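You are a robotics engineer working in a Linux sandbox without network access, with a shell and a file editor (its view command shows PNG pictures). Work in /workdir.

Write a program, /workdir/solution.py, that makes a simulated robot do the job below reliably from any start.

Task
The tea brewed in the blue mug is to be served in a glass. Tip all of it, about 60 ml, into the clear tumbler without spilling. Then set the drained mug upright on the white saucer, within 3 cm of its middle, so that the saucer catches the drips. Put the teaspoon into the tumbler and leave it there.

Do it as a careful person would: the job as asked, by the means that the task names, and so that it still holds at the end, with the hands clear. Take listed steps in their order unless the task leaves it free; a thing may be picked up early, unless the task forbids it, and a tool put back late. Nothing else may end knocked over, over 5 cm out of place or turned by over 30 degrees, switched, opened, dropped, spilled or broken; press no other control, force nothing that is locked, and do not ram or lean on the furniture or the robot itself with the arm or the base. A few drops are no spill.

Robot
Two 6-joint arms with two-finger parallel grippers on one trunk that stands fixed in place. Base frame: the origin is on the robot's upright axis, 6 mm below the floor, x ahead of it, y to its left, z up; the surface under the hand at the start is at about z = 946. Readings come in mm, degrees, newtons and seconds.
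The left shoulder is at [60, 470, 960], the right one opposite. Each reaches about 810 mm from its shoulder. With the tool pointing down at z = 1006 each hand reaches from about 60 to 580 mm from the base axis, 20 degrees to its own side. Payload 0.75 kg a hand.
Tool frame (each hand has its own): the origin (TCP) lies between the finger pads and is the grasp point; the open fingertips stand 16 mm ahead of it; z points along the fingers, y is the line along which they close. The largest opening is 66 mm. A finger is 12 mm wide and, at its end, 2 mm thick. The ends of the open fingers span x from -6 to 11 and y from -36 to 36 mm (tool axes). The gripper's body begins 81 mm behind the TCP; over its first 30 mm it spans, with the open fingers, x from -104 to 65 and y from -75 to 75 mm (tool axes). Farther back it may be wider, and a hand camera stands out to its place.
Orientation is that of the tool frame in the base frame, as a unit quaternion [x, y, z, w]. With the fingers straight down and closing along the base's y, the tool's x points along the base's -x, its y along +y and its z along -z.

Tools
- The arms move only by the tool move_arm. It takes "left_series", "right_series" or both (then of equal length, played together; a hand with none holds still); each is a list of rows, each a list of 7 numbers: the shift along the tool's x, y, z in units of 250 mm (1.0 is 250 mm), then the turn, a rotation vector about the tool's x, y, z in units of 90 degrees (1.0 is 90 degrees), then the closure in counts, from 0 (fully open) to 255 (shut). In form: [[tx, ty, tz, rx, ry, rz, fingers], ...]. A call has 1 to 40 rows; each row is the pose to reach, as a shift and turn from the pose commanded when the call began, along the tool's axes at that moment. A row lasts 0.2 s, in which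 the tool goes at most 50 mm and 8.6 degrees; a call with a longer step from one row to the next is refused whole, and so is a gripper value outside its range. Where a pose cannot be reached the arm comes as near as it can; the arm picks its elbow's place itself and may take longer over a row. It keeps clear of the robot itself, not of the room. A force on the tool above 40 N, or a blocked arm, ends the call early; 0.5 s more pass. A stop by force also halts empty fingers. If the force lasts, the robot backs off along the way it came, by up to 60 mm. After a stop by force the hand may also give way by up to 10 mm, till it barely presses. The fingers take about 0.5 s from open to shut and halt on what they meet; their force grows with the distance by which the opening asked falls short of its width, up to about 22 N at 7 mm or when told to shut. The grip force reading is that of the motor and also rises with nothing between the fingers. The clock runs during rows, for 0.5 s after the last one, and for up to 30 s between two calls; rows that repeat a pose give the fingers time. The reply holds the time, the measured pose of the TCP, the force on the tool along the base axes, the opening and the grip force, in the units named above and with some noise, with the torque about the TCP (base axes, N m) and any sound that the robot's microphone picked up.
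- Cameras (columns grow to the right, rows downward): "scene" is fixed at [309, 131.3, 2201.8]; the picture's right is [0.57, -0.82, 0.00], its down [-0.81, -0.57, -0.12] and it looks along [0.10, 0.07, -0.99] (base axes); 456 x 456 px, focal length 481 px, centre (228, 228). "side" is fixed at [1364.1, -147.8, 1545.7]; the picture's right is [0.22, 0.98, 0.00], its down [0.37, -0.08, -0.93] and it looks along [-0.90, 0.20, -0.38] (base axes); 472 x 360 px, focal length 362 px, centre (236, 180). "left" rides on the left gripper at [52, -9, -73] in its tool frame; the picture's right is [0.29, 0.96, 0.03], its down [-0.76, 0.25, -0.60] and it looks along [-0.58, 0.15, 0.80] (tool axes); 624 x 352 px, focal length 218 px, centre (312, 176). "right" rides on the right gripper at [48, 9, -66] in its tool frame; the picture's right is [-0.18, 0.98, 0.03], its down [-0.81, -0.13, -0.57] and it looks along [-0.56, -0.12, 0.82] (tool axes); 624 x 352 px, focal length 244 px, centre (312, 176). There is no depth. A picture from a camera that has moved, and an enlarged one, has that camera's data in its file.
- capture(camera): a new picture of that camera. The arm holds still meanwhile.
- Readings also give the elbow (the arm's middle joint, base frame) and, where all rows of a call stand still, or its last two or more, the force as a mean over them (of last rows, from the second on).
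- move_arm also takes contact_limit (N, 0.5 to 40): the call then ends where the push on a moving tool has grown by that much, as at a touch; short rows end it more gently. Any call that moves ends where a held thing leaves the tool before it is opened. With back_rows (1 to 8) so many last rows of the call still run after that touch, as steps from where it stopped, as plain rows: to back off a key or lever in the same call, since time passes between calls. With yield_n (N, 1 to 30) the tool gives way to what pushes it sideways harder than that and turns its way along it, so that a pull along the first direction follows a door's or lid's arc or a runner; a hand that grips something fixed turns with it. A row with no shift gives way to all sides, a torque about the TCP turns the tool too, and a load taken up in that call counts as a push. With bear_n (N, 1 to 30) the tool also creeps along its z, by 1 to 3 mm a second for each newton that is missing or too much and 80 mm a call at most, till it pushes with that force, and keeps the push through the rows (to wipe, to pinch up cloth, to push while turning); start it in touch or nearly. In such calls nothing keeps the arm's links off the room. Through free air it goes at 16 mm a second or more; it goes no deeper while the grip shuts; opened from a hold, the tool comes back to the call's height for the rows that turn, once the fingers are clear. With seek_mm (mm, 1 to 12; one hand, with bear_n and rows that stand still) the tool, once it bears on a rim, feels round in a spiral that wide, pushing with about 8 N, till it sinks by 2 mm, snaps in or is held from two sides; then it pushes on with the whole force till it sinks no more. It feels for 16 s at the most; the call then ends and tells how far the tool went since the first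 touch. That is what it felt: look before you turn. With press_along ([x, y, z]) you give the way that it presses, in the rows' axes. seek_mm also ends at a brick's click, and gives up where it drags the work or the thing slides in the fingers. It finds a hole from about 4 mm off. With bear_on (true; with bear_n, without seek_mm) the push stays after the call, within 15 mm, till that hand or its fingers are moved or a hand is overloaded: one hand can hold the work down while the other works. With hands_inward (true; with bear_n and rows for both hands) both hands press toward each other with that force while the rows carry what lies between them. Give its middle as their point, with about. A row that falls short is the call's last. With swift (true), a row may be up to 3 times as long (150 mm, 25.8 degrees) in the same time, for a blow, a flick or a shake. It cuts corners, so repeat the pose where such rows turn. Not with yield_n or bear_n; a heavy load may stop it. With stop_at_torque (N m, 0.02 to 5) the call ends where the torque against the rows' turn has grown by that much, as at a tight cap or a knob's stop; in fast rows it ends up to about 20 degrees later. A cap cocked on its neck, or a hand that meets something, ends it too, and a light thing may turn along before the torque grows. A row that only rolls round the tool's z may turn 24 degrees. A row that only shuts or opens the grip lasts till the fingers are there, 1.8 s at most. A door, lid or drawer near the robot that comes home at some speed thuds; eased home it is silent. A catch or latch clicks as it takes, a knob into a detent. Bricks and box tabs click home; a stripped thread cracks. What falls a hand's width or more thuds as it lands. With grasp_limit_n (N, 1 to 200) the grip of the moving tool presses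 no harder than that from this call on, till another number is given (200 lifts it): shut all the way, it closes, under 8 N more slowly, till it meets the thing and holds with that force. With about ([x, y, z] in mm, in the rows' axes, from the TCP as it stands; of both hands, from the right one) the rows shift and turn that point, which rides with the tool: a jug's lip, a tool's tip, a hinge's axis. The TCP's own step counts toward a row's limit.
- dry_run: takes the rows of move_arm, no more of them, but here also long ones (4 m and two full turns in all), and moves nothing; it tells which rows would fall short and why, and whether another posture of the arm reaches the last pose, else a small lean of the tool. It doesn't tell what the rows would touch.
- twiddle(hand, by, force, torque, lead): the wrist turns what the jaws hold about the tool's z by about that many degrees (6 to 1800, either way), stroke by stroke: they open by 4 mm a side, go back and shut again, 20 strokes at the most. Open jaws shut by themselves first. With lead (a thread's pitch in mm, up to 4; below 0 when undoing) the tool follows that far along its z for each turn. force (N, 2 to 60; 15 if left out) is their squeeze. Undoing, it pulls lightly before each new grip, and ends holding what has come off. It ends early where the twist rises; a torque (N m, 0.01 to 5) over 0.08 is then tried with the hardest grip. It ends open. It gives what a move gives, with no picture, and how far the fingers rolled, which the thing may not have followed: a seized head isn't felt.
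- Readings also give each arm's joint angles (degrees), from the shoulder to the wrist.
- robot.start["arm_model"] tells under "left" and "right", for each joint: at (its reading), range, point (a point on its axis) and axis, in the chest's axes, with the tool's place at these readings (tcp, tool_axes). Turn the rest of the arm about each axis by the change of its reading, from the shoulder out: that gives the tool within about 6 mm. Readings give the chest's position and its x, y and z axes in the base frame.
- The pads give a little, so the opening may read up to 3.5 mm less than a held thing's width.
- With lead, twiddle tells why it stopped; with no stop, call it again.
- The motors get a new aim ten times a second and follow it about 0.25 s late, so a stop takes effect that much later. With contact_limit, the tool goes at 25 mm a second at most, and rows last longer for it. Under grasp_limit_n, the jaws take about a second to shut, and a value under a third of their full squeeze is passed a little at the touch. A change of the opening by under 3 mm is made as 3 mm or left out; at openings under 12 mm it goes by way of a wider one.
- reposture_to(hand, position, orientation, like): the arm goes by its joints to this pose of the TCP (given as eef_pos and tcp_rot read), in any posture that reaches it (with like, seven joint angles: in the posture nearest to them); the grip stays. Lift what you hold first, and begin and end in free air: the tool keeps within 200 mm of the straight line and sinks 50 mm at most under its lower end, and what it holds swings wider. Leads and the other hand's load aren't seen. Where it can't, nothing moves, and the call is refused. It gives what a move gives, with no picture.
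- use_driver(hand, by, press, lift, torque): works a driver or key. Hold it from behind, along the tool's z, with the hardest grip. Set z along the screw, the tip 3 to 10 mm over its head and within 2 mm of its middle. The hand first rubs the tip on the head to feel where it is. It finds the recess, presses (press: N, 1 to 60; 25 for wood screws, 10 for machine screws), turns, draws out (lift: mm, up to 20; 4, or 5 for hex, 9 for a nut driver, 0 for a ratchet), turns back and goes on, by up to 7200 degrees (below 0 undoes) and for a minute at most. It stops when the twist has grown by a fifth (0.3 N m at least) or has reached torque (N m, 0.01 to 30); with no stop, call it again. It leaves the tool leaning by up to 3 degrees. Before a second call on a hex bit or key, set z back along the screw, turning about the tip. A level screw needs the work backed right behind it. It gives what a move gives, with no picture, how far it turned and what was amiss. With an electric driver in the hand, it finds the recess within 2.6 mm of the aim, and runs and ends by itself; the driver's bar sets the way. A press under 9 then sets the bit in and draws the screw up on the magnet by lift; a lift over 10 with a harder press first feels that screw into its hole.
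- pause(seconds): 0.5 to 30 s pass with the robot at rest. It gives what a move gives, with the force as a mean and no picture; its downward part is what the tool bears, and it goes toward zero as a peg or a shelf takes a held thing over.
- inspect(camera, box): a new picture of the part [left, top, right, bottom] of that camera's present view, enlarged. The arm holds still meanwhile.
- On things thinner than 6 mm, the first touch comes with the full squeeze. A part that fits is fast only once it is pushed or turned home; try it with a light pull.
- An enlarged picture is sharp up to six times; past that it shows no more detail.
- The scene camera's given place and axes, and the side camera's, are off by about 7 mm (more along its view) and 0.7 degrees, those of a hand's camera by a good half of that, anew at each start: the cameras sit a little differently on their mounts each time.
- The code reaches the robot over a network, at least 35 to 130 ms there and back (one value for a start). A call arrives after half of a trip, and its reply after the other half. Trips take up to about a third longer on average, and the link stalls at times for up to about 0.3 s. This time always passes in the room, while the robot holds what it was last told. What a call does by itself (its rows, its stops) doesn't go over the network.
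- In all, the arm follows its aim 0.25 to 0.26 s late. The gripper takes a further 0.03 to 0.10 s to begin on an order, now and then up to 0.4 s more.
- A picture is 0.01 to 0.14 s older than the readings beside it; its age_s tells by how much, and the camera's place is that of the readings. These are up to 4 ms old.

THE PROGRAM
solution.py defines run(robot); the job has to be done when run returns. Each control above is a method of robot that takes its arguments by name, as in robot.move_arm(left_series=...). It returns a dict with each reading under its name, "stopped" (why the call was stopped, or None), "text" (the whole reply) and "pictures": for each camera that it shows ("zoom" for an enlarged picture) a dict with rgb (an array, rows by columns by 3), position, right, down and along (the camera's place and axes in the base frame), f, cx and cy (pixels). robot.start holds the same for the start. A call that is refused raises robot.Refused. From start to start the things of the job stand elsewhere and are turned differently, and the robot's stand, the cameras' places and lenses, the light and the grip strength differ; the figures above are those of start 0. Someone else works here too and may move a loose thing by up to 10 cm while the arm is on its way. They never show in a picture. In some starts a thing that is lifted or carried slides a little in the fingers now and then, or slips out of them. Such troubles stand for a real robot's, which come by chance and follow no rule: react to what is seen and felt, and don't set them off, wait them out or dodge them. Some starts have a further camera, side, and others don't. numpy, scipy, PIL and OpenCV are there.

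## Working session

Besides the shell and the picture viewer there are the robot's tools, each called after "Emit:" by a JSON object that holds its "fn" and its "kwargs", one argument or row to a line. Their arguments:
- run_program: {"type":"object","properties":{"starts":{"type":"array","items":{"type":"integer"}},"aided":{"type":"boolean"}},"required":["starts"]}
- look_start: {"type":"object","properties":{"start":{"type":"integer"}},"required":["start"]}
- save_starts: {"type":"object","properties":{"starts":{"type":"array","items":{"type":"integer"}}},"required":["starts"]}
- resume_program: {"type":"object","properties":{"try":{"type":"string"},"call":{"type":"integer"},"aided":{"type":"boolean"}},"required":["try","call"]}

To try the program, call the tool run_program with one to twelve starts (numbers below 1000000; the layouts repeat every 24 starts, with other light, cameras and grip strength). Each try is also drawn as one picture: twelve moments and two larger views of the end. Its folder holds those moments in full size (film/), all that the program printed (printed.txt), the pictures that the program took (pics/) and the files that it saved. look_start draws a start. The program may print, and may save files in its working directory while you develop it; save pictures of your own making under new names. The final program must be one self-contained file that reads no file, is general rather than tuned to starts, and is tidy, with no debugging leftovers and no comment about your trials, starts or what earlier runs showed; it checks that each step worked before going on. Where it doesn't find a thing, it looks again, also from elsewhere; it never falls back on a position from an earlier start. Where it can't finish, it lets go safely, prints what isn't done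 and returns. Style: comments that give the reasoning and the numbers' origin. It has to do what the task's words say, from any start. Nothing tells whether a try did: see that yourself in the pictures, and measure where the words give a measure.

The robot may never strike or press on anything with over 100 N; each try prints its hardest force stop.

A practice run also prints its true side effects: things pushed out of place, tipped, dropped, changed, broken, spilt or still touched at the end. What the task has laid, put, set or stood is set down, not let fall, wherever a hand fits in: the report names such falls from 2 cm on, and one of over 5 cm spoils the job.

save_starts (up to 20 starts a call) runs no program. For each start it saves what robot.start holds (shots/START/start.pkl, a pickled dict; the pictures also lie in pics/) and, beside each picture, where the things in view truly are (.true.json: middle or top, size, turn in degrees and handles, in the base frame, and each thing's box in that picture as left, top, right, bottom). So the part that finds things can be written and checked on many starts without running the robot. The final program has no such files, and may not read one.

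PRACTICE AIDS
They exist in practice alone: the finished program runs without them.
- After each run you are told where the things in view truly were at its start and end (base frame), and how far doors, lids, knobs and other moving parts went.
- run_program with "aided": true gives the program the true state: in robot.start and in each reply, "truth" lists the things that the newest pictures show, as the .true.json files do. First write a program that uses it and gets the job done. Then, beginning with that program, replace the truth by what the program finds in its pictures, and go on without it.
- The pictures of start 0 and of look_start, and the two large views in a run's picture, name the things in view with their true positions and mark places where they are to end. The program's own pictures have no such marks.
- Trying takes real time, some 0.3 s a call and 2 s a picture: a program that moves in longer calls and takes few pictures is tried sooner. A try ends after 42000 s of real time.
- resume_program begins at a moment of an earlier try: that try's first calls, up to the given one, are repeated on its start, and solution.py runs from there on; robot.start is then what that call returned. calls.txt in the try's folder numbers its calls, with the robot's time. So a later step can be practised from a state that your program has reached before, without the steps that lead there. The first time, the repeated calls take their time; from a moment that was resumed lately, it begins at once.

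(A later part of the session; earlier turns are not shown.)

```bash
cd /workdir && cat > summ.py <<'E'
import json,pickle,glob,numpy as np
for s in range(40):
    T={}
    for f in glob.glob(f'shots/{s}/pics/*.true.json'):
        for t in json.load(open(f))['things']: T[t['name']]=t
    d=pickle.load(open(f'shots/{s}/start.pkl','rb'))
    sc=[t['name'] for t in json.load(open(f'shots/{s}/pics/000_scene.true.json'))['things']]
    print(s,list(d['pictures']),d['left_eef_pos'],d['pictures']['scene']['position'],d['pictures']['scene']['f'],d['pictures']['scene']['rgb'].shape, d['pictures']['left']['f'],d['pictures']['right']['f'])
    for n,t in T.items(): print('   ',n,t['centre'],t['size'],t['yaw'],t['tilt'],t['foot_top_z'],t.get('handles'),'' if n in sc else 'NOT IN SCENE')
E
python3 summ.py
```

```text
0 ['scene', 'right', 'left', 'side'] [299.7, 470.0, 1157.6] [ 309.   131.3 2201.8] 480.7 (456, 456, 3) 217.9 243.9
    blue mug [664.0, 326.0, 993.0] [116.0, 78.0, 95.0] -98.0 0 [946.0, 1041.0] [[657.0, 272.0, 1001.0]] 
    tumbler [542.0, 256.0, 992.0] [80.0, 78.0, 92.0] 122.0 0 [946.0, 1038.0] None 
    saucer [340.0, 102.0, 956.0] [150.0, 148.0, 20.0] -80.0 0 [946.0, 966.0] None 
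    teaspoon [582.0, 553.0, 953.0] [140.0, 29.0, 14.0] -98.0 0 [946.0, 960.0] [[584.0, 572.0, 952.0]] 
    bamboo trivet [413.0, -156.0, 950.0] [153.0, 153.0, 8.0] -112.0 0 [946.0, 954.0] None 
1 ['scene', 'right', 'left', 'side'] [300.6, 469.5, 1156.9] [ 268.6   -6.4 2068.1] 562.3 (456, 456, 3) 251.5 223.5
    blue mug [544.0, -25.0, 979.0] [116.0, 78.0, 95.0] -78.0 0 [932.0, 1027.0] [[555.0, -77.0, 987.0]] 
    tumbler [537.0, 158.0, 978.0] [80.0, 78.0, 92.0] 82.0 0 [932.0, 1024.0] None 
    saucer [358.0, -39.0, 942.0] [150.0, 148.0, 20.0] 72.0 0 [932.0, 952.0] None 
    teaspoon [517.0, 267.0, 939.0] [140.0, 29.0, 14.0] -131.0 0 [932.0, 946.0] [[529.0, 282.0, 939.0]] 
    bamboo trivet [412.0, -430.0, 936.0] [146.0, 146.0, 8.0] -69.0 0 [932.0, 939.0] None 
    milk jug [601.0, 636.0, 982.0] [115.0, 75.0, 100.0] 132.0 0 [932.0, 1032.0] [[565.0, 675.0, 995.0]] 
2 ['scene', 'right', 'left', 'side'] [300.5, 470.2, 1157.6] [ 750.7  -80.2 2095.3] 395.3 (456, 456, 3) 264.1 226.6
    blue mug [721.0, -164.0, 989.0] [116.0, 78.0, 95.0] -91.0 0 [942.0, 1037.0] [[721.0, -217.0, 997.0]] 
    tumbler [469.0, 118.0, 988.0] [80.0, 78.0, 92.0] 150.0 0 [942.0, 1034.0] None 
    saucer [582.0, -173.0, 952.0] [150.0, 148.0, 20.0] -177.0 0 [942.0, 962.0] None 
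    teaspoon [535.0, 309.0, 949.0] [140.0, 29.0, 14.0] -180.0 0 [942.0, 956.0] [[554.0, 309.0, 948.0]] 
    bamboo trivet [428.0, -533.0, 946.0] [148.0, 148.0, 8.0] -137.0 0 [942.0, 950.0] None 
3 ['scene', 'right', 'left', 'side'] [300.4, 470.0, 1157.8] [ 297.1  356.8 2160. ] 504.4 (456, 456, 3) 222.8 243.1
    blue mug [598.0, 223.0, 993.0] [116.0, 78.0, 95.0] -79.0 0 [946.0, 1041.0] [[608.0, 171.0, 1001.0]] 
    tumbler [585.0, 419.0, 992.0] [80.0, 78.0, 92.0] 170.0 0 [946.0, 1038.0] None 
    saucer [442.0, 167.0, 956.0] [150.0, 148.0, 20.0] 92.0 0 [946.0, 966.0] None 
    teaspoon [569.0, 626.0, 953.0] [140.0, 29.0, 14.0] 167.0 0 [946.0, 960.0] [[588.0, 622.0, 952.0]] 
    bamboo trivet [529.0, -150.0, 950.0] [169.0, 169.0, 8.0] -40.0 0 [946.0, 953.0] None 
4 ['scene', 'right', 'left', 'side'] [299.5, 470.4, 1157.7] [ 623.8 -113.9 2217.3] 626.4 (456, 456, 3) 256.7 261.9
    blue mug [671.0, 583.0, 994.0] [116.0, 78.0, 95.0] -58.0 0 [947.0, 1042.0] [[699.0, 537.0, 1002.0]] 
    tumbler [492.0, 705.0, 993.0] [80.0, 78.0, 92.0] 11.0 0 [947.0, 1039.0] None 
    saucer [569.0, 471.0, 957.0] [150.0, 148.0, 20.0] 127.0 0 [947.0, 967.0] None 
    teaspoon [343.0, 845.0, 954.0] [140.0, 29.0, 14.0] -82.0 0 [947.0, 961.0] [[340.0, 864.0, 954.0]] 
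5 ['scene', 'right', 'left', 'side'] [300.0, 469.5, 1158.0] [ 610.3 -248.8 2012.3] 427.9 (456, 456, 3) 236.2 220.9
    blue mug [570.0, -159.0, 979.0] [116.0, 78.0, 95.0] -81.0 0 [932.0, 1027.0] [[579.0, -211.0, 987.0]] 
    tumbler [478.0, 63.0, 978.0] [80.0, 78.0, 92.0] -84.0 0 [932.0, 1024.0] None 
    saucer [348.0, -276.0, 942.0] [150.0, 148.0, 20.0] 61.0 0 [932.0, 952.0] None 
    teaspoon [587.0, 241.0, 939.0] [140.0, 29.0, 14.0] -168.0 0 [932.0, 946.0] [[606.0, 245.0, 939.0]] 
    bamboo trivet [469.0, -488.0, 936.0] [154.0, 154.0, 8.0] -56.0 0 [932.0, 939.0] None 
    milk jug [652.0, 490.0, 982.0] [115.0, 75.0, 100.0] 77.0 0 [932.0, 1032.0] [[664.0, 542.0, 995.0]] 
6 ['scene', 'right', 'left', 'side'] [300.1, 470.1, 1157.6] [ 370.4 -148.6 2187.7] 618.9 (456, 456, 3) 210.9 238.1
    blue mug [665.0, -438.0, 981.0] [116.0, 78.0, 95.0] -92.0 0 [933.0, 1028.0] [[663.0, -492.0, 989.0]] 
    tumbler [492.0, -361.0, 979.0] [80.0, 78.0, 92.0] 13.0 0 [933.0, 1025.0] None 
    saucer [392.0, -550.0, 943.0] [150.0, 148.0, 20.0] 10.0 0 [933.0, 953.0] None 
    teaspoon [374.0, -224.0, 941.0] [140.0, 29.0, 14.0] -172.0 0 [933.0, 948.0] [[393.0, -221.0, 940.0]] 
    milk jug [646.0, 307.0, 983.0] [115.0, 75.0, 100.0] 123.0 0 [933.0, 1033.0] [[617.0, 352.0, 997.0]] 
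7 ['scene', 'right', 'left', 'side'] [300.3, 469.7, 1157.6] [ 796.6  -34.6 2030.5] 391.0 (456, 456, 3) 221.1 261.5
    blue mug [613.0, -10.0, 980.0] [116.0, 78.0, 95.0] -94.0 0 [933.0, 1028.0] [[609.0, -63.0, 988.0]] 
    tumbler [477.0, 93.0, 979.0] [80.0, 78.0, 92.0] 96.0 0 [933.0, 1025.0] None 
    saucer [490.0, -40.0, 943.0] [150.0, 148.0, 20.0] -17.0 0 [933.0, 953.0] None 
    teaspoon [518.0, 240.0, 940.0] [140.0, 29.0, 14.0] 141.0 0 [933.0, 947.0] [[533.0, 228.0, 940.0]] 
    bamboo trivet [469.0, -358.0, 937.0] [166.0, 166.0, 8.0] -118.0 0 [933.0, 941.0] None 
8 ['scene', 'right', 'left', 'side'] [299.9, 470.5, 1157.7] [ 635.3  135.7 2056. ] 395.3 (456, 456, 3) 249.8 211.2
    blue mug [639.0, -29.0, 984.0] [116.0, 78.0, 95.0] -105.0 0 [937.0, 1032.0] [[625.0, -81.0, 992.0]] 
    tumbler [523.0, 36.0, 983.0] [80.0, 78.0, 92.0] 124.0 0 [937.0, 1029.0] None 
    saucer [529.0, -292.0, 947.0] [150.0, 148.0, 20.0] -76.0 0 [937.0, 957.0] None 
    teaspoon [428.0, 158.0, 944.0] [140.0, 29.0, 14.0] -179.0 0 [937.0, 951.0] [[448.0, 158.0, 943.0]] 
    bamboo trivet [494.0, -536.0, 940.0] [147.0, 147.0, 8.0] -108.0 0 [937.0, 944.0] None 
    milk jug [680.0, 528.0, 987.0] [115.0, 75.0, 100.0] 79.0 0 [937.0, 1037.0] [[690.0, 580.0, 1000.0]] 
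9 ['scene', 'right', 'left', 'side'] [300.5, 470.1, 1157.9] [ 695.4  126.7 2061.5] 395.6 (456, 456, 3) 231.9 223.6
    blue mug [663.0, -91.0, 980.0] [116.0, 78.0, 95.0] -77.0 0 [933.0, 1028.0] [[675.0, -143.0, 988.0]] 
    tumbler [515.0, 117.0, 979.0] [80.0, 78.0, 92.0] 51.0 0 [933.0, 1025.0] None 
    saucer [454.0, -138.0, 943.0] [150.0, 148.0, 20.0] 112.0 0 [933.0, 953.0] None 
    teaspoon [490.0, 289.0, 940.0] [140.0, 29.0, 14.0] 136.0 0 [933.0, 947.0] [[504.0, 276.0, 939.0]] 
    bamboo trivet [514.0, -480.0, 937.0] [168.0, 168.0, 8.0] -75.0 0 [933.0, 941.0] None 
    milk jug [610.0, 585.0, 983.0] [115.0, 75.0, 100.0] 152.0 0 [933.0, 1033.0] [[563.0, 610.0, 996.0]] 
10 ['scene', 'right', 'left', 'side'] [300.3, 470.1, 1158.1] [ 633.5  -48.3 2128.7] 398.2 (456, 456, 3) 259.8 226.0
    blue mug [670.0, -340.0, 989.0] [116.0, 78.0, 95.0] -98.0 0 [941.0, 1036.0] [[663.0, -393.0, 997.0]] 
    tumbler [483.0, -170.0, 987.0] [80.0, 78.0, 92.0] -164.0 0 [941.0, 1033.0] None 
    saucer [436.0, -419.0, 951.0] [150.0, 148.0, 20.0] 15.0 0 [941.0, 961.0] None 
    teaspoon [508.0, -41.0, 948.0] [140.0, 29.0, 14.0] 116.0 0 [941.0, 955.0] [[516.0, -59.0, 948.0]] 
    bamboo trivet [404.0, -761.0, 945.0] [153.0, 153.0, 8.0] -85.0 0 [941.0, 949.0] None 
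11 ['scene', 'right', 'left', 'side'] [300.3, 470.3, 1157.9] [ 812.1  157.7 2109.6] 435.9 (456, 456, 3) 220.8 246.1
    blue mug [705.0, 166.0, 995.0] [116.0, 78.0, 95.0] -109.0 0 [948.0, 1043.0] [[687.0, 116.0, 1003.0]] 
    tumbler [703.0, 302.0, 994.0] [80.0, 78.0, 92.0] 30.0 0 [948.0, 1040.0] None 
    saucer [382.0, 52.0, 958.0] [150.0, 148.0, 20.0] -124.0 0 [948.0, 968.0] None 
    teaspoon [625.0, 491.0, 955.0] [140.0, 29.0, 14.0] -53.0 0 [948.0, 962.0] [[613.0, 506.0, 954.0]] 
    bamboo trivet [448.0, -263.0, 952.0] [161.0, 161.0, 8.0] -133.0 0 [948.0, 955.0] None 
12 ['scene', 'right', 'left', 'side'] [299.9, 470.6, 1157.7] [ 699.8  225.3 2042.3] 418.8 (456, 456, 3) 212.1 237.3
    blue mug [695.0, -179.0, 991.0] [116.0, 78.0, 95.0] -94.0 0 [944.0, 1039.0] [[691.0, -233.0, 999.0]] 
    tumbler [620.0, 87.0, 990.0] [80.0, 78.0, 92.0] 73.0 0 [944.0, 1036.0] None 
    saucer [413.0, -181.0, 954.0] [150.0, 148.0, 20.0] 109.0 0 [944.0, 964.0] None 
    teaspoon [472.0, 152.0, 951.0] [140.0, 29.0, 14.0] 86.0 0 [944.0, 958.0] [[471.0, 133.0, 951.0]] 
    bamboo trivet [459.0, -568.0, 948.0] [155.0, 155.0, 8.0] -65.0 0 [944.0, 952.0] None 
    milk jug [649.0, 586.0, 994.0] [115.0, 75.0, 100.0] 61.0 0 [944.0, 1044.0] [[675.0, 632.0, 1008.0]] 
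13 ['scene', 'right', 'left', 'side'] [300.0, 469.6, 1157.6] [ 637.2  -29.7 2107.8] 364.9 (456, 456, 3) 220.5 245.2
    blue mug [617.0, -346.0, 982.0] [116.0, 78.0, 95.0] -97.0 0 [934.0, 1029.0] [[610.0, -399.0, 990.0]] 
    tumbler [678.0, -191.0, 980.0] [80.0, 78.0, 92.0] -60.0 0 [934.0, 1026.0] None 
    saucer [462.0, -226.0, 944.0] [150.0, 148.0, 20.0] -97.0 0 [934.0, 954.0] None 
    teaspoon [552.0, 56.0, 941.0] [140.0, 29.0, 14.0] -120.0 0 [934.0, 949.0] [[562.0, 72.0, 941.0]] 
    bamboo trivet [467.0, -626.0, 938.0] [159.0, 159.0, 8.0] -149.0 0 [934.0, 942.0] None 
    milk jug [650.0, 323.0, 984.0] [115.0, 75.0, 100.0] 101.0 0 [934.0, 1034.0] [[640.0, 376.0, 998.0]] 
14 ['scene', 'right', 'left', 'side'] [300.1, 469.6, 1157.3] [ 835.1  220.2 2102. ] 387.6 (456, 456, 3) 265.9 255.3
    blue mug [613.0, 249.0, 994.0] [116.0, 78.0, 95.0] -80.0 0 [947.0, 1042.0] [[622.0, 196.0, 1002.0]] 
    tumbler [640.0, 437.0, 993.0] [80.0, 78.0, 92.0] -108.0 0 [947.0, 1039.0] None 
    saucer [468.0, 30.0, 957.0] [150.0, 148.0, 20.0] 11.0 0 [947.0, 967.0] None 
    teaspoon [423.0, 515.0, 954.0] [140.0, 29.0, 14.0] 69.0 0 [947.0, 961.0] [[416.0, 497.0, 953.0]] 
    bamboo trivet [491.0, -192.0, 950.0] [151.0, 151.0, 8.0] -62.0 0 [947.0, 954.0] None 
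15 ['scene', 'right', 'left', 'side'] [299.7, 470.6, 1157.4] [ 882.1   22.5 2082.8] 380.8 (456, 456, 3) 262.2 241.7
    blue mug [646.0, 167.0, 995.0] [116.0, 78.0, 95.0] -77.0 0 [947.0, 1042.0] [[658.0, 114.0, 1003.0]] 
    tumbler [676.0, 357.0, 993.0] [80.0, 78.0, 92.0] 161.0 0 [947.0, 1039.0] None 
    saucer [471.0, -20.0, 957.0] [150.0, 148.0, 20.0] 175.0 0 [947.0, 967.0] None 
    teaspoon [455.0, 479.0, 954.0] [140.0, 29.0, 14.0] 126.0 0 [947.0, 962.0] [[466.0, 463.0, 954.0]] 
    bamboo trivet [521.0, -295.0, 952.0] [163.0, 163.0, 8.0] -67.0 0 [947.0, 956.0] None 
16 ['scene', 'right', 'left', 'side'] [300.3, 470.1, 1157.1] [ 624.    -7.6 2116.6] 366.8 (456, 456, 3) 238.6 215.5
    blue mug [731.0, -163.0, 988.0] [116.0, 78.0, 95.0] -79.0 0 [941.0, 1036.0] [[742.0, -216.0, 996.0]] 
    tumbler [593.0, 21.0, 987.0] [80.0, 78.0, 92.0] -5.0 0 [941.0, 1033.0] None 
    saucer [444.0, 6.0, 951.0] [150.0, 148.0, 20.0] 2.0 0 [941.0, 961.0] None 
    teaspoon [524.0, 209.0, 948.0] [140.0, 29.0, 14.0] 103.0 0 [941.0, 955.0] [[528.0, 190.0, 948.0]] 
    bamboo trivet [520.0, -404.0, 945.0] [154.0, 154.0, 8.0] -53.0 0 [941.0, 948.0] None 
17 ['scene', 'right', 'left', 'side'] [300.2, 469.7, 1157.8] [ 700.6 -224.8 2092. ] 378.5 (456, 456, 3) 254.7 254.8
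    blue mug [706.0, 288.0, 989.0] [116.0, 78.0, 95.0] -72.0 0 [941.0, 1036.0] [[722.0, 237.0, 997.0]] 
    tumbler [547.0, 444.0, 987.0] [80.0, 78.0, 92.0] 8.0 0 [941.0, 1033.0] None 
    saucer [441.0, 61.0, 951.0] [150.0, 148.0, 20.0] 118.0 0 [941.0, 961.0] None 
    teaspoon [388.0, 432.0, 948.0] [140.0, 29.0, 14.0] -63.0 0 [941.0, 955.0] [[379.0, 449.0, 948.0]] 
18 ['scene', 'right', 'left', 'side'] [300.7, 470.5, 1157.7] [ 818.1   62.3 2083.2] 359.1 (456, 456, 3) 217.1 225.8
    blue mug [670.0, 111.0, 994.0] [116.0, 78.0, 95.0] -97.0 0 [946.0, 1041.0] [[664.0, 57.0, 1002.0]] 
    tumbler [603.0, 386.0, 992.0] [80.0, 78.0, 92.0] 102.0 0 [946.0, 1038.0] None 
    saucer [412.0, 142.0, 956.0] [150.0, 148.0, 20.0] -95.0 0 [946.0, 966.0] None 
    teaspoon [602.0, 484.0, 953.0] [140.0, 29.0, 14.0] 32.0 0 [946.0, 961.0] [[586.0, 474.0, 953.0]] 
    bamboo trivet [494.0, -260.0, 951.0] [150.0, 150.0, 8.0] -50.0 0 [946.0, 955.0] None 
19 ['scene', 'right', 'left', 'side'] [300.3, 469.5, 1157.2] [ 638.7  167.4 2078.7] 396.4 (456, 456, 3) 256.8 250.7
    blue mug [648.0, -266.0, 997.0] [116.0, 78.0, 95.0] -79.0 0 [949.0, 1044.0] [[658.0, -319.0, 1005.0]] 
    tumbler [616.0, -145.0, 995.0] [80.0, 78.0, 92.0] 137.0 0 [949.0, 1041.0] None 
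    saucer [402.0, -190.0, 959.0] [150.0, 148.0, 20.0] -166.0 0 [949.0, 969.0] None 
    teaspoon [450.0, 116.0, 956.0] [140.0, 29.0, 14.0] 72.0 0 [949.0, 963.0] [[445.0, 97.0, 956.0]] 
    bamboo trivet [459.0, -552.0, 953.0] [157.0, 157.0, 8.0] -93.0 0 [949.0, 957.0] None 
20 ['scene', 'right', 'left', 'side'] [299.7, 470.5, 1158.4] [ 662.1 -144.9 2104.9] 361.2 (456, 456, 3) 266.0 222.1
    blue mug [710.0, -170.0, 996.0] [116.0, 78.0, 95.0] -91.0 0 [949.0, 1044.0] [[708.0, -223.0, 1004.0]] 
    tumbler [586.0, 66.0, 995.0] [80.0, 78.0, 92.0] 12.0 0 [949.0, 1041.0] None 
    saucer [538.0, -181.0, 959.0] [150.0, 148.0, 20.0] 162.0 0 [949.0, 969.0] None 
    teaspoon [445.0, 119.0, 956.0] [140.0, 29.0, 14.0] -15.0 0 [949.0, 963.0] [[427.0, 125.0, 956.0]] 
    bamboo trivet [470.0, -477.0, 953.0] [156.0, 156.0, 8.0] -100.0 0 [949.0, 957.0] None 
    milk jug [614.0, 542.0, 999.0] [115.0, 75.0, 100.0] 76.0 0 [949.0, 1049.0] [[627.0, 594.0, 1013.0]] 
    sugar bowl lid [723.0, 479.0, 1025.0] [78.0, 78.0, 36.0] -138.0 0 [1007.0, 1043.0] [[723.0, 479.0, 1039.0]] 
21 ['scene', 'right', 'left', 'side'] [300.0, 470.4, 1157.2] [ 674.4 -180.2 2022.4] 392.8 (456, 456, 3) 211.0 248.6
    blue mug [615.0, -35.0, 991.0] [116.0, 78.0, 95.0] -105.0 0 [944.0, 1039.0] [[601.0, -87.0, 999.0]] 
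    tumbler [576.0, 109.0, 990.0] [80.0, 78.0, 92.0] -109.0 0 [944.0, 1036.0] None 
    saucer [347.0, -61.0, 954.0] [150.0, 148.0, 20.0] -17.0 0 [944.0, 964.0] None 
    teaspoon [587.0, 258.0, 951.0] [140.0, 29.0, 14.0] 22.0 0 [944.0, 958.0] [[569.0, 250.0, 951.0]] 
    bamboo trivet [411.0, -423.0, 948.0] [164.0, 164.0, 7.0] -124.0 0 [944.0, 951.0] None 
    milk jug [664.0, 551.0, 994.0] [115.0, 75.0, 100.0] 117.0 0 [944.0, 1044.0] [[639.0, 598.0, 1007.0]] 
22 ['scene', 'right', 'left', 'side'] [300.1, 470.0, 1157.0] [ 732.1 -132.1 2120.8] 395.6 (456, 456, 3) 224.3 218.7
    blue mug [636.0, -425.0, 993.0] [116.0, 78.0, 95.0] -95.0 0 [945.0, 1040.0] [[631.0, -479.0, 1001.0]] 
    tumbler [446.0, -96.0, 991.0] [80.0, 78.0, 92.0] -149.0 0 [945.0, 1037.0] None 
    saucer [405.0, -470.0, 955.0] [150.0, 148.0, 20.0] -147.0 0 [945.0, 965.0] None 
    teaspoon [342.0, -77.0, 952.0] [140.0, 29.0, 14.0] -124.0 0 [945.0, 959.0] [[353.0, -61.0, 952.0]] 
    bamboo trivet [469.0, -697.0, 949.0] [162.0, 162.0, 8.0] -98.0 0 [945.0, 953.0] None 
    milk jug [621.0, 315.0, 995.0] [115.0, 75.0, 100.0] 136.0 0 [945.0, 1045.0] [[583.0, 352.0, 1009.0]] 
23 ['scene', 'right', 'left', 'side'] [300.0, 469.6, 1158.0] [ 557.8   77.5 2112.9] 554.3 (456, 456, 3) 243.3 236.9
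    blue mug [617.0, -306.0, 996.0] [116.0, 78.0, 95.0] -85.0 0 [949.0, 1044.0] [[621.0, -360.0, 1004.0]] 
    tumbler [666.0, -161.0, 995.0] [80.0, 78.0, 92.0] -111.0 0 [949.0, 1041.0] None 
    saucer [381.0, -297.0, 959.0] [150.0, 148.0, 20.0] 127.0 0 [949.0, 969.0] None 
    teaspoon [512.0, 163.0, 956.0] [140.0, 29.0, 14.0] -45.0 0 [949.0, 963.0] [[498.0, 177.0, 955.0]] 
    bamboo trivet [405.0, -647.0, 953.0] [169.0, 169.0, 8.0] -99.0 0 [949.0, 957.0] None 
24 ['scene', 'right', 'left', 'side'] [299.8, 469.7, 1157.9] [ 741.9 -168.  2133.7] 366.3 (456, 456, 3) 255.8 266.7
    blue mug [664.0, 326.0, 993.0] [116.0, 78.0, 95.0] -98.0 0 [946.0, 1041.0] [[657.0, 272.0, 1001.0]] 
    tumbler [542.0, 256.0, 992.0] [80.0, 78.0, 92.0] 122.0 0 [946.0, 1038.0] None 
    saucer [340.0, 102.0, 956.0] [150.0, 148.0, 20.0] -80.0 0 [946.0, 966.0] None 
    teaspoon [582.0, 553.0, 953.0] [140.0, 29.0, 14.0] -98.0 0 [946.0, 960.0] [[584.0, 572.0, 952.0]] 
    bamboo trivet [413.0, -156.0, 950.0] [153.0, 153.0, 8.0] -112.0 0 [946.0, 954.0] None 
25 ['scene', 'right', 'left', 'side'] [300.6, 469.7, 1157.0] [ 596.2 -103.4 2032.8] 370.6 (456, 456, 3) 261.4 258.6
    blue mug [544.0, -25.0, 979.0] [116.0, 78.0, 95.0] -78.0 0 [932.0, 1027.0] [[555.0, -77.0, 987.0]] 
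    tumbler [537.0, 158.0, 978.0] [80.0, 78.0, 92.0] 82.0 0 [932.0, 1024.0] None 
    saucer [358.0, -39.0, 942.0] [150.0, 148.0, 20.0] 72.0 0 [932.0, 952.0] None 
    teaspoon [517.0, 267.0, 939.0] [140.0, 29.0, 14.0] -131.0 0 [932.0, 946.0] [[529.0, 282.0, 939.0]] 
    bamboo trivet [412.0, -430.0, 936.0] [146.0, 146.0, 8.0] -69.0 0 [932.0, 939.0] None 
    milk jug [601.0, 636.0, 982.0] [115.0, 75.0, 100.0] 132.0 0 [932.0, 1032.0] [[565.0, 675.0, 995.0]] 
26 ['scene', 'right', 'left', 'side'] [300.4, 470.2, 1157.5] [ 738.9  -32.9 2100.4] 402.7 (456, 456, 3) 239.8 240.4
    blue mug [721.0, -164.0, 989.0] [116.0, 78.0, 95.0] -91.0 0 [942.0, 1037.0] [[721.0, -217.0, 997.0]] 
    tumbler [469.0, 118.0, 988.0] [80.0, 78.0, 92.0] 150.0 0 [942.0, 1034.0] None 
    saucer [582.0, -173.0, 952.0] [150.0, 148.0, 20.0] -177.0 0 [942.0, 962.0] None 
    teaspoon [535.0, 309.0, 949.0] [140.0, 29.0, 14.0] -180.0 0 [942.0, 956.0] [[554.0, 309.0, 948.0]] 
    bamboo trivet [428.0, -533.0, 946.0] [148.0, 148.0, 8.0] -137.0 0 [942.0, 950.0] None 
27 ['scene', 'right', 'left', 'side'] [300.5, 470.1, 1157.8] [ 508.2 -211.1 2156.7] 626.4 (456, 456, 3) 252.8 259.1
    blue mug [598.0, 223.0, 993.0] [116.0, 78.0, 95.0] -79.0 0 [946.0, 1041.0] [[608.0, 171.0, 1001.0]] 
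    tumbler [585.0, 419.0, 992.0] [80.0, 78.0, 92.0] 170.0 0 [946.0, 1038.0] None 
    saucer [442.0, 167.0, 956.0] [150.0, 148.0, 20.0] 92.0 0 [946.0, 966.0] None 
    teaspoon [569.0, 626.0, 953.0] [140.0, 29.0, 14.0] 167.0 0 [946.0, 960.0] [[588.0, 622.0, 952.0]] 
    bamboo trivet [529.0, -150.0, 950.0] [169.0, 169.0, 8.0] -40.0 0 [946.0, 953.0] None 
28 ['scene', 'right', 'left', 'side'] [299.9, 470.1, 1157.6] [ 117.9  409.9 2282. ] 626.4 (456, 456, 3) 253.1 218.2
    blue mug [671.0, 583.0, 994.0] [116.0, 78.0, 95.0] -58.0 0 [947.0, 1042.0] [[699.0, 537.0, 1002.0]] 
    tumbler [492.0, 705.0, 993.0] [80.0, 78.0, 92.0] 11.0 0 [947.0, 1039.0] None 
    saucer [569.0, 471.0, 957.0] [150.0, 148.0, 20.0] 127.0 0 [947.0, 967.0] None 
    teaspoon [343.0, 845.0, 954.0] [140.0, 29.0, 14.0] -82.0 0 [947.0, 961.0] [[340.0, 864.0, 954.0]] 
29 ['scene', 'right', 'left', 'side'] [299.9, 469.4, 1157.8] [5.2870e+02 6.0000e-01 2.0646e+03] 475.5 (456, 456, 3) 245.0 226.2
    blue mug [570.0, -159.0, 979.0] [116.0, 78.0, 95.0] -81.0 0 [932.0, 1027.0] [[579.0, -211.0, 987.0]] 
    tumbler [478.0, 63.0, 978.0] [80.0, 78.0, 92.0] -84.0 0 [932.0, 1024.0] None 
    saucer [348.0, -276.0, 942.0] [150.0, 148.0, 20.0] 61.0 0 [932.0, 952.0] None 
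    teaspoon [587.0, 241.0, 939.0] [140.0, 29.0, 14.0] -168.0 0 [932.0, 946.0] [[606.0, 245.0, 939.0]] 
    bamboo trivet [469.0, -488.0, 936.0] [154.0, 154.0, 8.0] -56.0 0 [932.0, 939.0] None 
    milk jug [652.0, 490.0, 982.0] [115.0, 75.0, 100.0] 77.0 0 [932.0, 1032.0] [[664.0, 542.0, 995.0]] 
30 ['scene', 'right', 'left', 'side'] [299.9, 470.1, 1157.4] [ 577.6  202.9 2140.2] 626.4 (456, 456, 3) 226.6 221.5
    blue mug [665.0, -438.0, 981.0] [116.0, 78.0, 95.0] -92.0 0 [933.0, 1028.0] [[663.0, -492.0, 989.0]] 
    tumbler [492.0, -361.0, 979.0] [80.0, 78.0, 92.0] 13.0 0 [933.0, 1025.0] None 
    saucer [392.0, -550.0, 943.0] [150.0, 148.0, 20.0] 10.0 0 [933.0, 953.0] None 
    teaspoon [374.0, -224.0, 941.0] [140.0, 29.0, 14.0] -172.0 0 [933.0, 948.0] [[393.0, -221.0, 940.0]] 
    milk jug [646.0, 307.0, 983.0] [115.0, 75.0, 100.0] 123.0 0 [933.0, 1033.0] [[617.0, 352.0, 997.0]] 
31 ['scene', 'right', 'left', 'side'] [300.2, 469.6, 1157.6] [ 397.9  -79.8 2098.1] 626.4 (456, 456, 3) 265.3 267.5
    blue mug [613.0, -10.0, 980.0] [116.0, 78.0, 95.0] -94.0 0 [933.0, 1028.0] [[609.0, -63.0, 988.0]] 
    tumbler [477.0, 93.0, 979.0] [80.0, 78.0, 92.0] 96.0 0 [933.0, 1025.0] None 
    saucer [490.0, -40.0, 943.0] [150.0, 148.0, 20.0] -17.0 0 [933.0, 953.0] None 
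    teaspoon [518.0, 240.0, 940.0] [140.0, 29.0, 14.0] 141.0 0 [933.0, 947.0] [[533.0, 228.0, 940.0]] 
    bamboo trivet [469.0, -358.0, 937.0] [166.0, 166.0, 8.0] -118.0 0 [933.0, 941.0] None 
32 ['scene', 'right', 'left', 'side'] [299.8, 470.5, 1157.7] [ 402.3 -142.6 2079.1] 501.5 (456, 456, 3) 230.7 234.0
    blue mug [639.0, -29.0, 984.0] [116.0, 78.0, 95.0] -105.0 0 [937.0, 1032.0] [[625.0, -81.0, 992.0]] 
    tumbler [523.0, 36.0, 983.0] [80.0, 78.0, 92.0] 124.0 0 [937.0, 1029.0] None 
    saucer [529.0, -292.0, 947.0] [150.0, 148.0, 20.0] -76.0 0 [937.0, 957.0] None 
    teaspoon [428.0, 158.0, 944.0] [140.0, 29.0, 14.0] -179.0 0 [937.0, 951.0] [[448.0, 158.0, 943.0]] 
    bamboo trivet [494.0, -536.0, 940.0] [147.0, 147.0, 8.0] -108.0 0 [937.0, 944.0] None 
    milk jug [680.0, 528.0, 987.0] [115.0, 75.0, 100.0] 79.0 0 [937.0, 1037.0] [[690.0, 580.0, 1000.0]] 
33 ['scene', 'right', 'left', 'side'] [300.5, 470.3, 1158.1] [ 659.4  -98.2 2071.2] 354.5 (456, 456, 3) 213.2 218.0
    blue mug [663.0, -91.0, 980.0] [116.0, 78.0, 95.0] -77.0 0 [933.0, 1028.0] [[675.0, -143.0, 988.0]] 
    tumbler [515.0, 117.0, 979.0] [80.0, 78.0, 92.0] 51.0 0 [933.0, 1025.0] None 
    saucer [454.0, -138.0, 943.0] [150.0, 148.0, 20.0] 112.0 0 [933.0, 953.0] None 
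    teaspoon [490.0, 289.0, 940.0] [140.0, 29.0, 14.0] 136.0 0 [933.0, 947.0] [[504.0, 276.0, 939.0]] 
    bamboo trivet [514.0, -480.0, 937.0] [168.0, 168.0, 8.0] -75.0 0 [933.0, 941.0] None 
    milk jug [610.0, 585.0, 983.0] [115.0, 75.0, 100.0] 152.0 0 [933.0, 1033.0] [[563.0, 610.0, 996.0]] 
34 ['scene', 'right', 'left', 'side'] [300.2, 470.1, 1158.2] [ 795.6 -194.  2073.3] 394.8 (456, 456, 3) 251.6 245.1
    blue mug [670.0, -340.0, 989.0] [116.0, 78.0, 95.0] -98.0 0 [941.0, 1036.0] [[663.0, -393.0, 997.0]] 
    tumbler [483.0, -170.0, 987.0] [80.0, 78.0, 92.0] -164.0 0 [941.0, 1033.0] None 
    saucer [436.0, -419.0, 951.0] [150.0, 148.0, 20.0] 15.0 0 [941.0, 961.0] None 
    teaspoon [508.0, -41.0, 948.0] [140.0, 29.0, 14.0] 116.0 0 [941.0, 955.0] [[516.0, -59.0, 948.0]] 
    bamboo trivet [404.0, -761.0, 945.0] [153.0, 153.0, 8.0] -85.0 0 [941.0, 949.0] None 
35 ['scene', 'right', 'left', 'side'] [300.2, 470.3, 1157.8] [ 674.8  138.4 2153.4] 405.0 (456, 456, 3) 263.9 260.2
    blue mug [705.0, 166.0, 995.0] [116.0, 78.0, 95.0] -109.0 0 [948.0, 1043.0] [[687.0, 116.0, 1003.0]] 
    tumbler [703.0, 302.0, 994.0] [80.0, 78.0, 92.0] 30.0 0 [948.0, 1040.0] None 
    saucer [382.0, 52.0, 958.0] [150.0, 148.0, 20.0] -124.0 0 [948.0, 968.0] None 
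    teaspoon [625.0, 491.0, 955.0] [140.0, 29.0, 14.0] -53.0 0 [948.0, 962.0] [[613.0, 506.0, 954.0]] 
    bamboo trivet [448.0, -263.0, 952.0] [161.0, 161.0, 8.0] -133.0 0 [948.0, 955.0] None 
36 ['scene', 'right', 'left', 'side'] [300.1, 470.5, 1157.8] [ 580.1 -104.4 2090.5] 542.4 (456, 456, 3) 236.1 260.3
    blue mug [695.0, -179.0, 991.0] [116.0, 78.0, 95.0] -94.0 0 [944.0, 1039.0] [[691.0, -233.0, 999.0]] 
    tumbler [620.0, 87.0, 990.0] [80.0, 78.0, 92.0] 73.0 0 [944.0, 1036.0] None 
    saucer [413.0, -181.0, 954.0] [150.0, 148.0, 20.0] 109.0 0 [944.0, 964.0] None 
    teaspoon [472.0, 152.0, 951.0] [140.0, 29.0, 14.0] 86.0 0 [944.0, 958.0] [[471.0, 133.0, 951.0]] 
    bamboo trivet [459.0, -568.0, 948.0] [155.0, 155.0, 8.0] -65.0 0 [944.0, 952.0] None 
    milk jug [649.0, 586.0, 994.0] [115.0, 75.0, 100.0] 61.0 0 [944.0, 1044.0] [[675.0, 632.0, 1008.0]] 
37 ['scene', 'right', 'left', 'side'] [299.9, 469.5, 1157.6] [ 246.5   17.5 2088.1] 608.6 (456, 456, 3) 265.4 233.8
    blue mug [617.0, -346.0, 982.0] [116.0, 78.0, 95.0] -97.0 0 [934.0, 1029.0] [[610.0, -399.0, 990.0]] 
    tumbler [678.0, -191.0, 980.0] [80.0, 78.0, 92.0] -60.0 0 [934.0, 1026.0] None 
    saucer [462.0, -226.0, 944.0] [150.0, 148.0, 20.0] -97.0 0 [934.0, 954.0] None 
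    teaspoon [552.0, 56.0, 941.0] [140.0, 29.0, 14.0] -120.0 0 [934.0, 949.0] [[562.0, 72.0, 941.0]] 
    bamboo trivet [467.0, -626.0, 938.0] [159.0, 159.0, 8.0] -149.0 0 [934.0, 942.0] None 
    milk jug [650.0, 323.0, 984.0] [115.0, 75.0, 100.0] 101.0 0 [934.0, 1034.0] [[640.0, 376.0, 998.0]] 
38 ['scene', 'right', 'left', 'side'] [300.1, 470.0, 1157.4] [ 732.9  183.8 2140.3] 379.6 (456, 456, 3) 239.3 228.2
    blue mug [613.0, 249.0, 994.0] [116.0, 78.0, 95.0] -80.0 0 [947.0, 1042.0] [[622.0, 196.0, 1002.0]] 
    tumbler [640.0, 437.0, 993.0] [80.0, 78.0, 92.0] -108.0 0 [947.0, 1039.0] None 
    saucer [468.0, 30.0, 957.0] [150.0, 148.0, 20.0] 11.0 0 [947.0, 967.0] None 
    teaspoon [423.0, 515.0, 954.0] [140.0, 29.0, 14.0] 69.0 0 [947.0, 961.0] [[416.0, 497.0, 953.0]] 
    bamboo trivet [491.0, -192.0, 950.0] [151.0, 151.0, 8.0] -62.0 0 [947.0, 954.0] None 
39 ['scene', 'right', 'left', 'side'] [300.1, 470.6, 1157.1] [ 695.4 -268.1 2089.2] 384.1 (456, 456, 3) 245.5 252.0
    blue mug [646.0, 167.0, 995.0] [116.0, 78.0, 95.0] -77.0 0 [947.0, 1042.0] [[658.0, 114.0, 1003.0]] 
    tumbler [676.0, 357.0, 993.0] [80.0, 78.0, 92.0] 161.0 0 [947.0, 1039.0] None 
    saucer [471.0, -20.0, 957.0] [150.0, 148.0, 20.0] 175.0 0 [947.0, 967.0] None 
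    teaspoon [455.0, 479.0, 954.0] [140.0, 29.0, 14.0] 126.0 0 [947.0, 962.0] [[466.0, 463.0, 954.0]] 
    bamboo trivet [521.0, -295.0, 952.0] [163.0, 163.0, 8.0] -67.0 0 [947.0, 956.0] None 
```

```bash
cd /workdir && mkdir -p v && cat > mont.py <<'E'
import pickle,numpy as np,cv2,sys
from PIL import Image
def mont(ims,cols,name):
    h=max(i.shape[0] for i in ims);w=max(i.shape[1] for i in ims)
    rows=(len(ims)+cols-1)//cols
    M=np.zeros((rows*h,cols*w,3),np.uint8)
    for k,i in enumerate(ims):
        M[k//cols*h:k//cols*h+i.shape[0],k%cols*w:k%cols*w+i.shape[1]]=i
    Image.fromarray(M).save(name)
if __name__=='__main__':
  for b in range(2):
    ims=[]
    for s in range(b*12,b*12+12):
        d=pickle.load(open(f'shots/{s}/start.pkl','rb'))
        i=d['pictures']['scene']['rgb'].copy();cv2.putText(i,str(s),(5,20),0,0.7,(255,0,0),2);ims.append(i)
    mont(ims,4,f'v/scene{b}.png')
E
python3 mont.py
```

```text
(no output)
```

View /workdir/v/scene0.png

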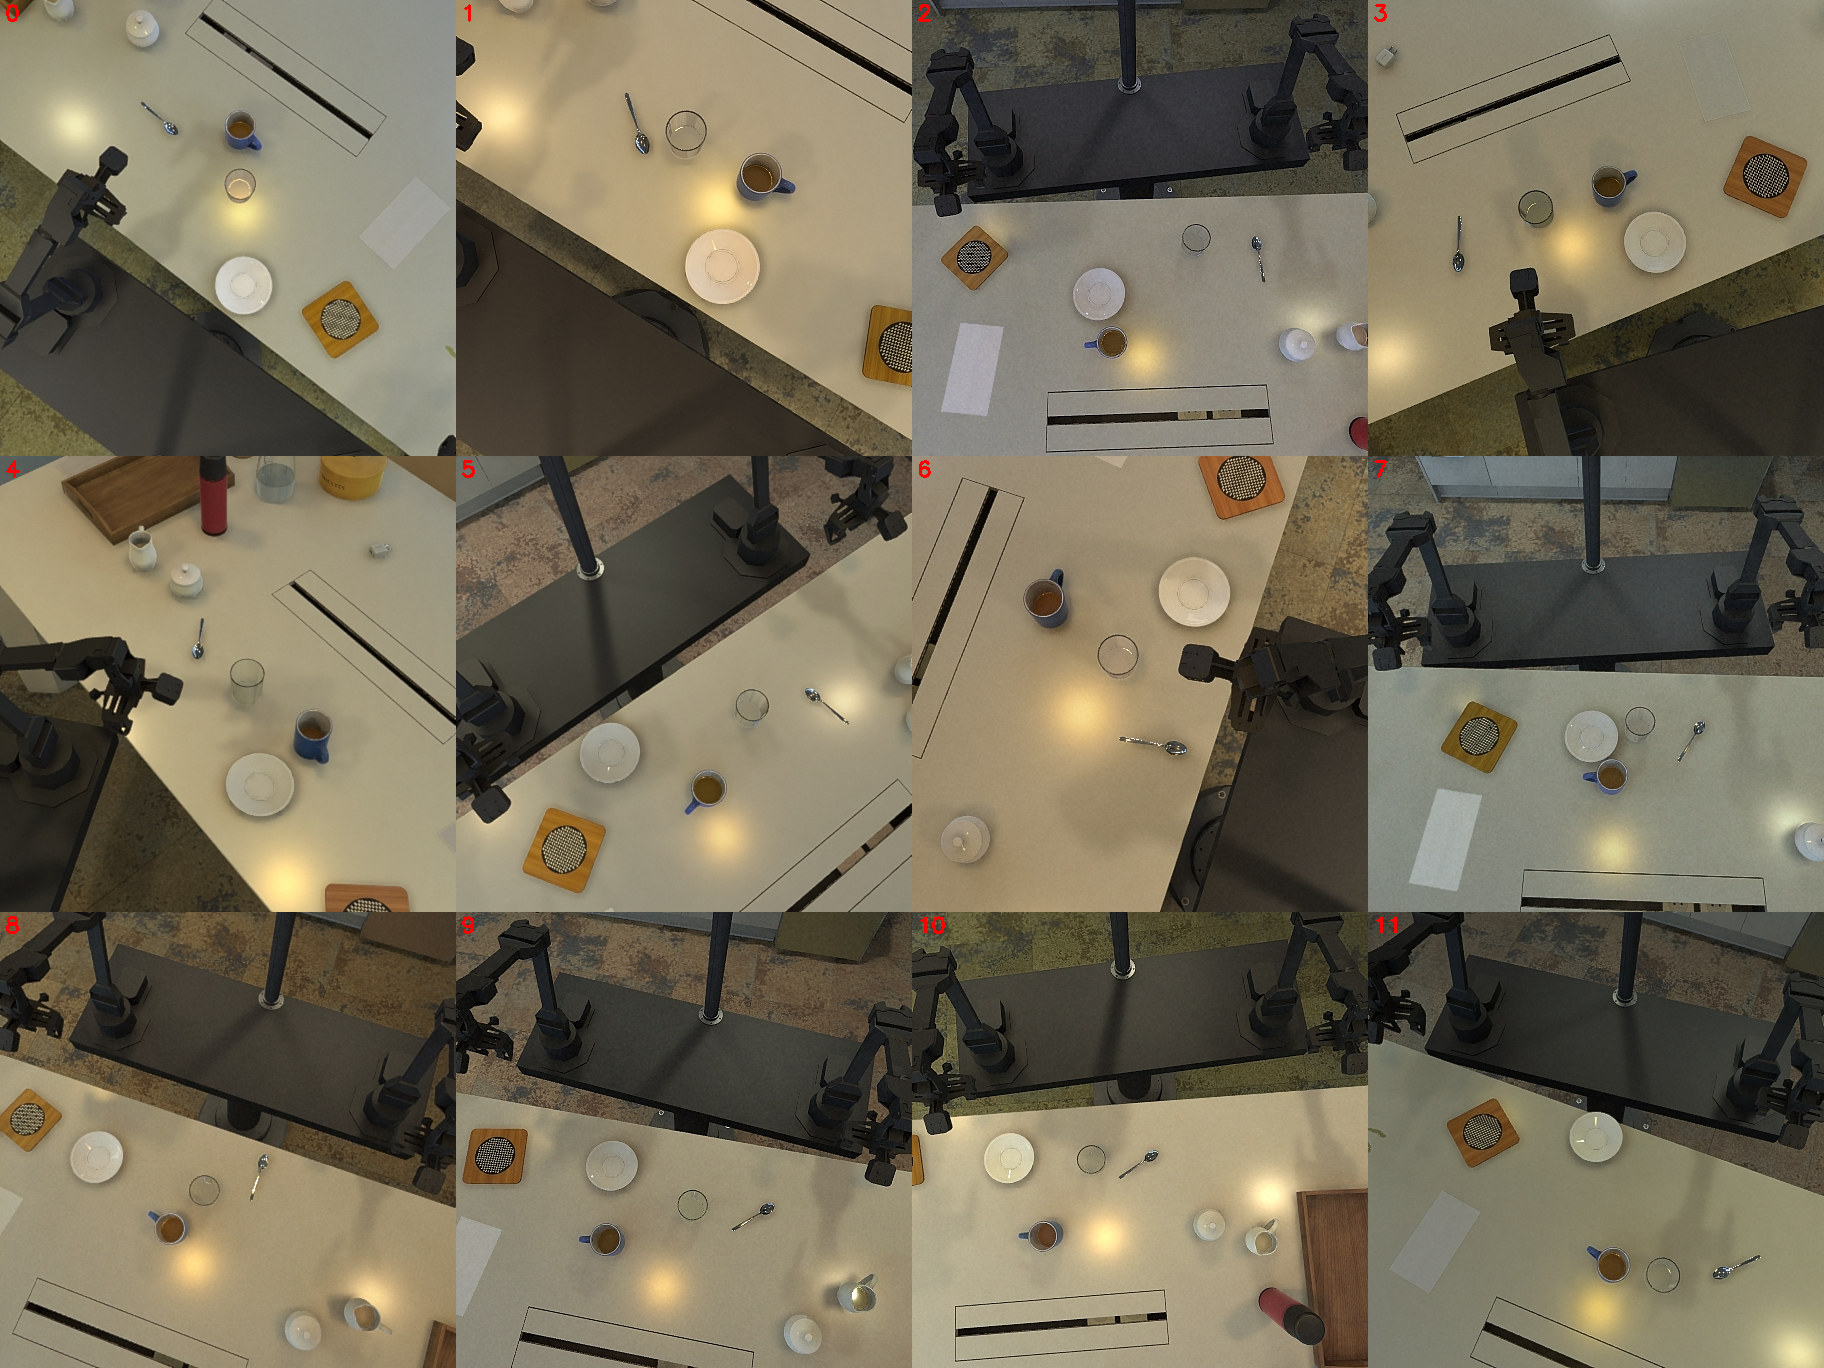

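View /workdir/v/scene1.png

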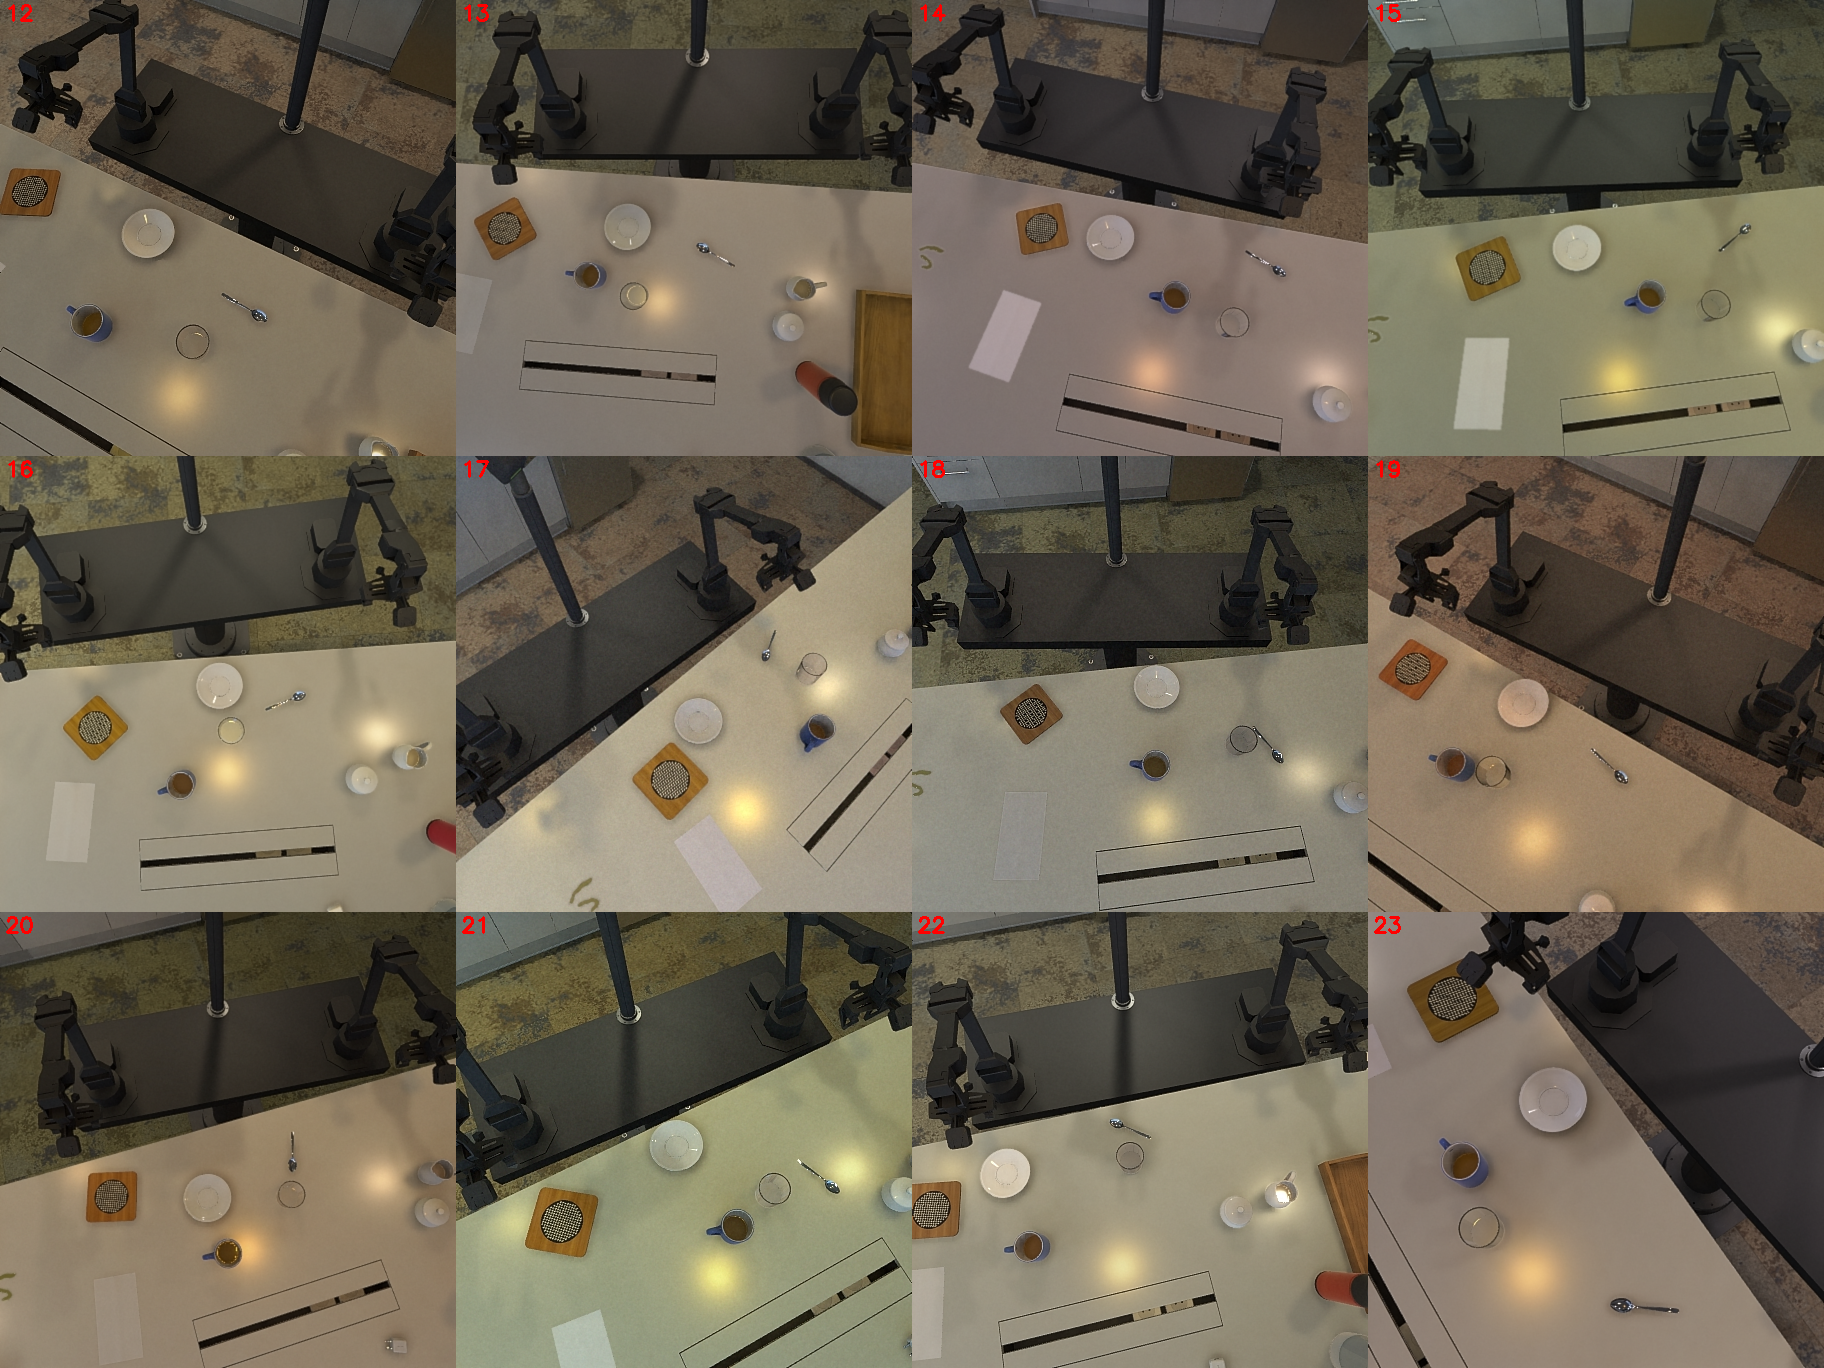

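```bash
cd /workdir && cat > solution.py <<'E'
import numpy as np, pickle
def proj(p,X):
    d=np.array(X)-p['position']; z=d@p['along']
    return p['cx']+p['f']*(d@p['right'])/z, p['cy']+p['f']*(d@p['down'])/z, z
def run(robot):
    print(dir(robot))
    s=robot.start
    print(s['truth'])
    T={t['name']:t for t in (s['truth'] if isinstance(s['truth'],list) else s['truth']['things'])}
    out={}
    for cam in ('scene','side'):
        for n in ('blue mug','tumbler','saucer','teaspoon'):
            u,v,z=proj(s['pictures'][cam],T[n]['centre'])
            h=95*s['pictures'][cam]['f']/z
            r=robot.inspect(camera=cam,box=[int(u-h),int(v-h),int(u+h),int(v+h)])
            p=r['pictures']['zoom']
            print(cam,n,[int(u-h),int(v-h),int(u+h),int(v+h)],list(r),p['rgb'].shape,p['f'],p['cx'],p['cy'],r.get('clock'))
            out[cam,n]=p
    r=robot.move_arm(left_series=[[0,0,0.1,0,0,0,0]])
    print(r['text'],list(r['pictures']))
    r=robot.dry_run(left_series=[[-2,0,0.1,0,0,0,0]])
    print(r)
    r=robot.capture(camera='left')
    print(r['text'],list(r))
    pickle.dump(out,open('z.pkl','wb'))
E
```

```text
(no output)
```

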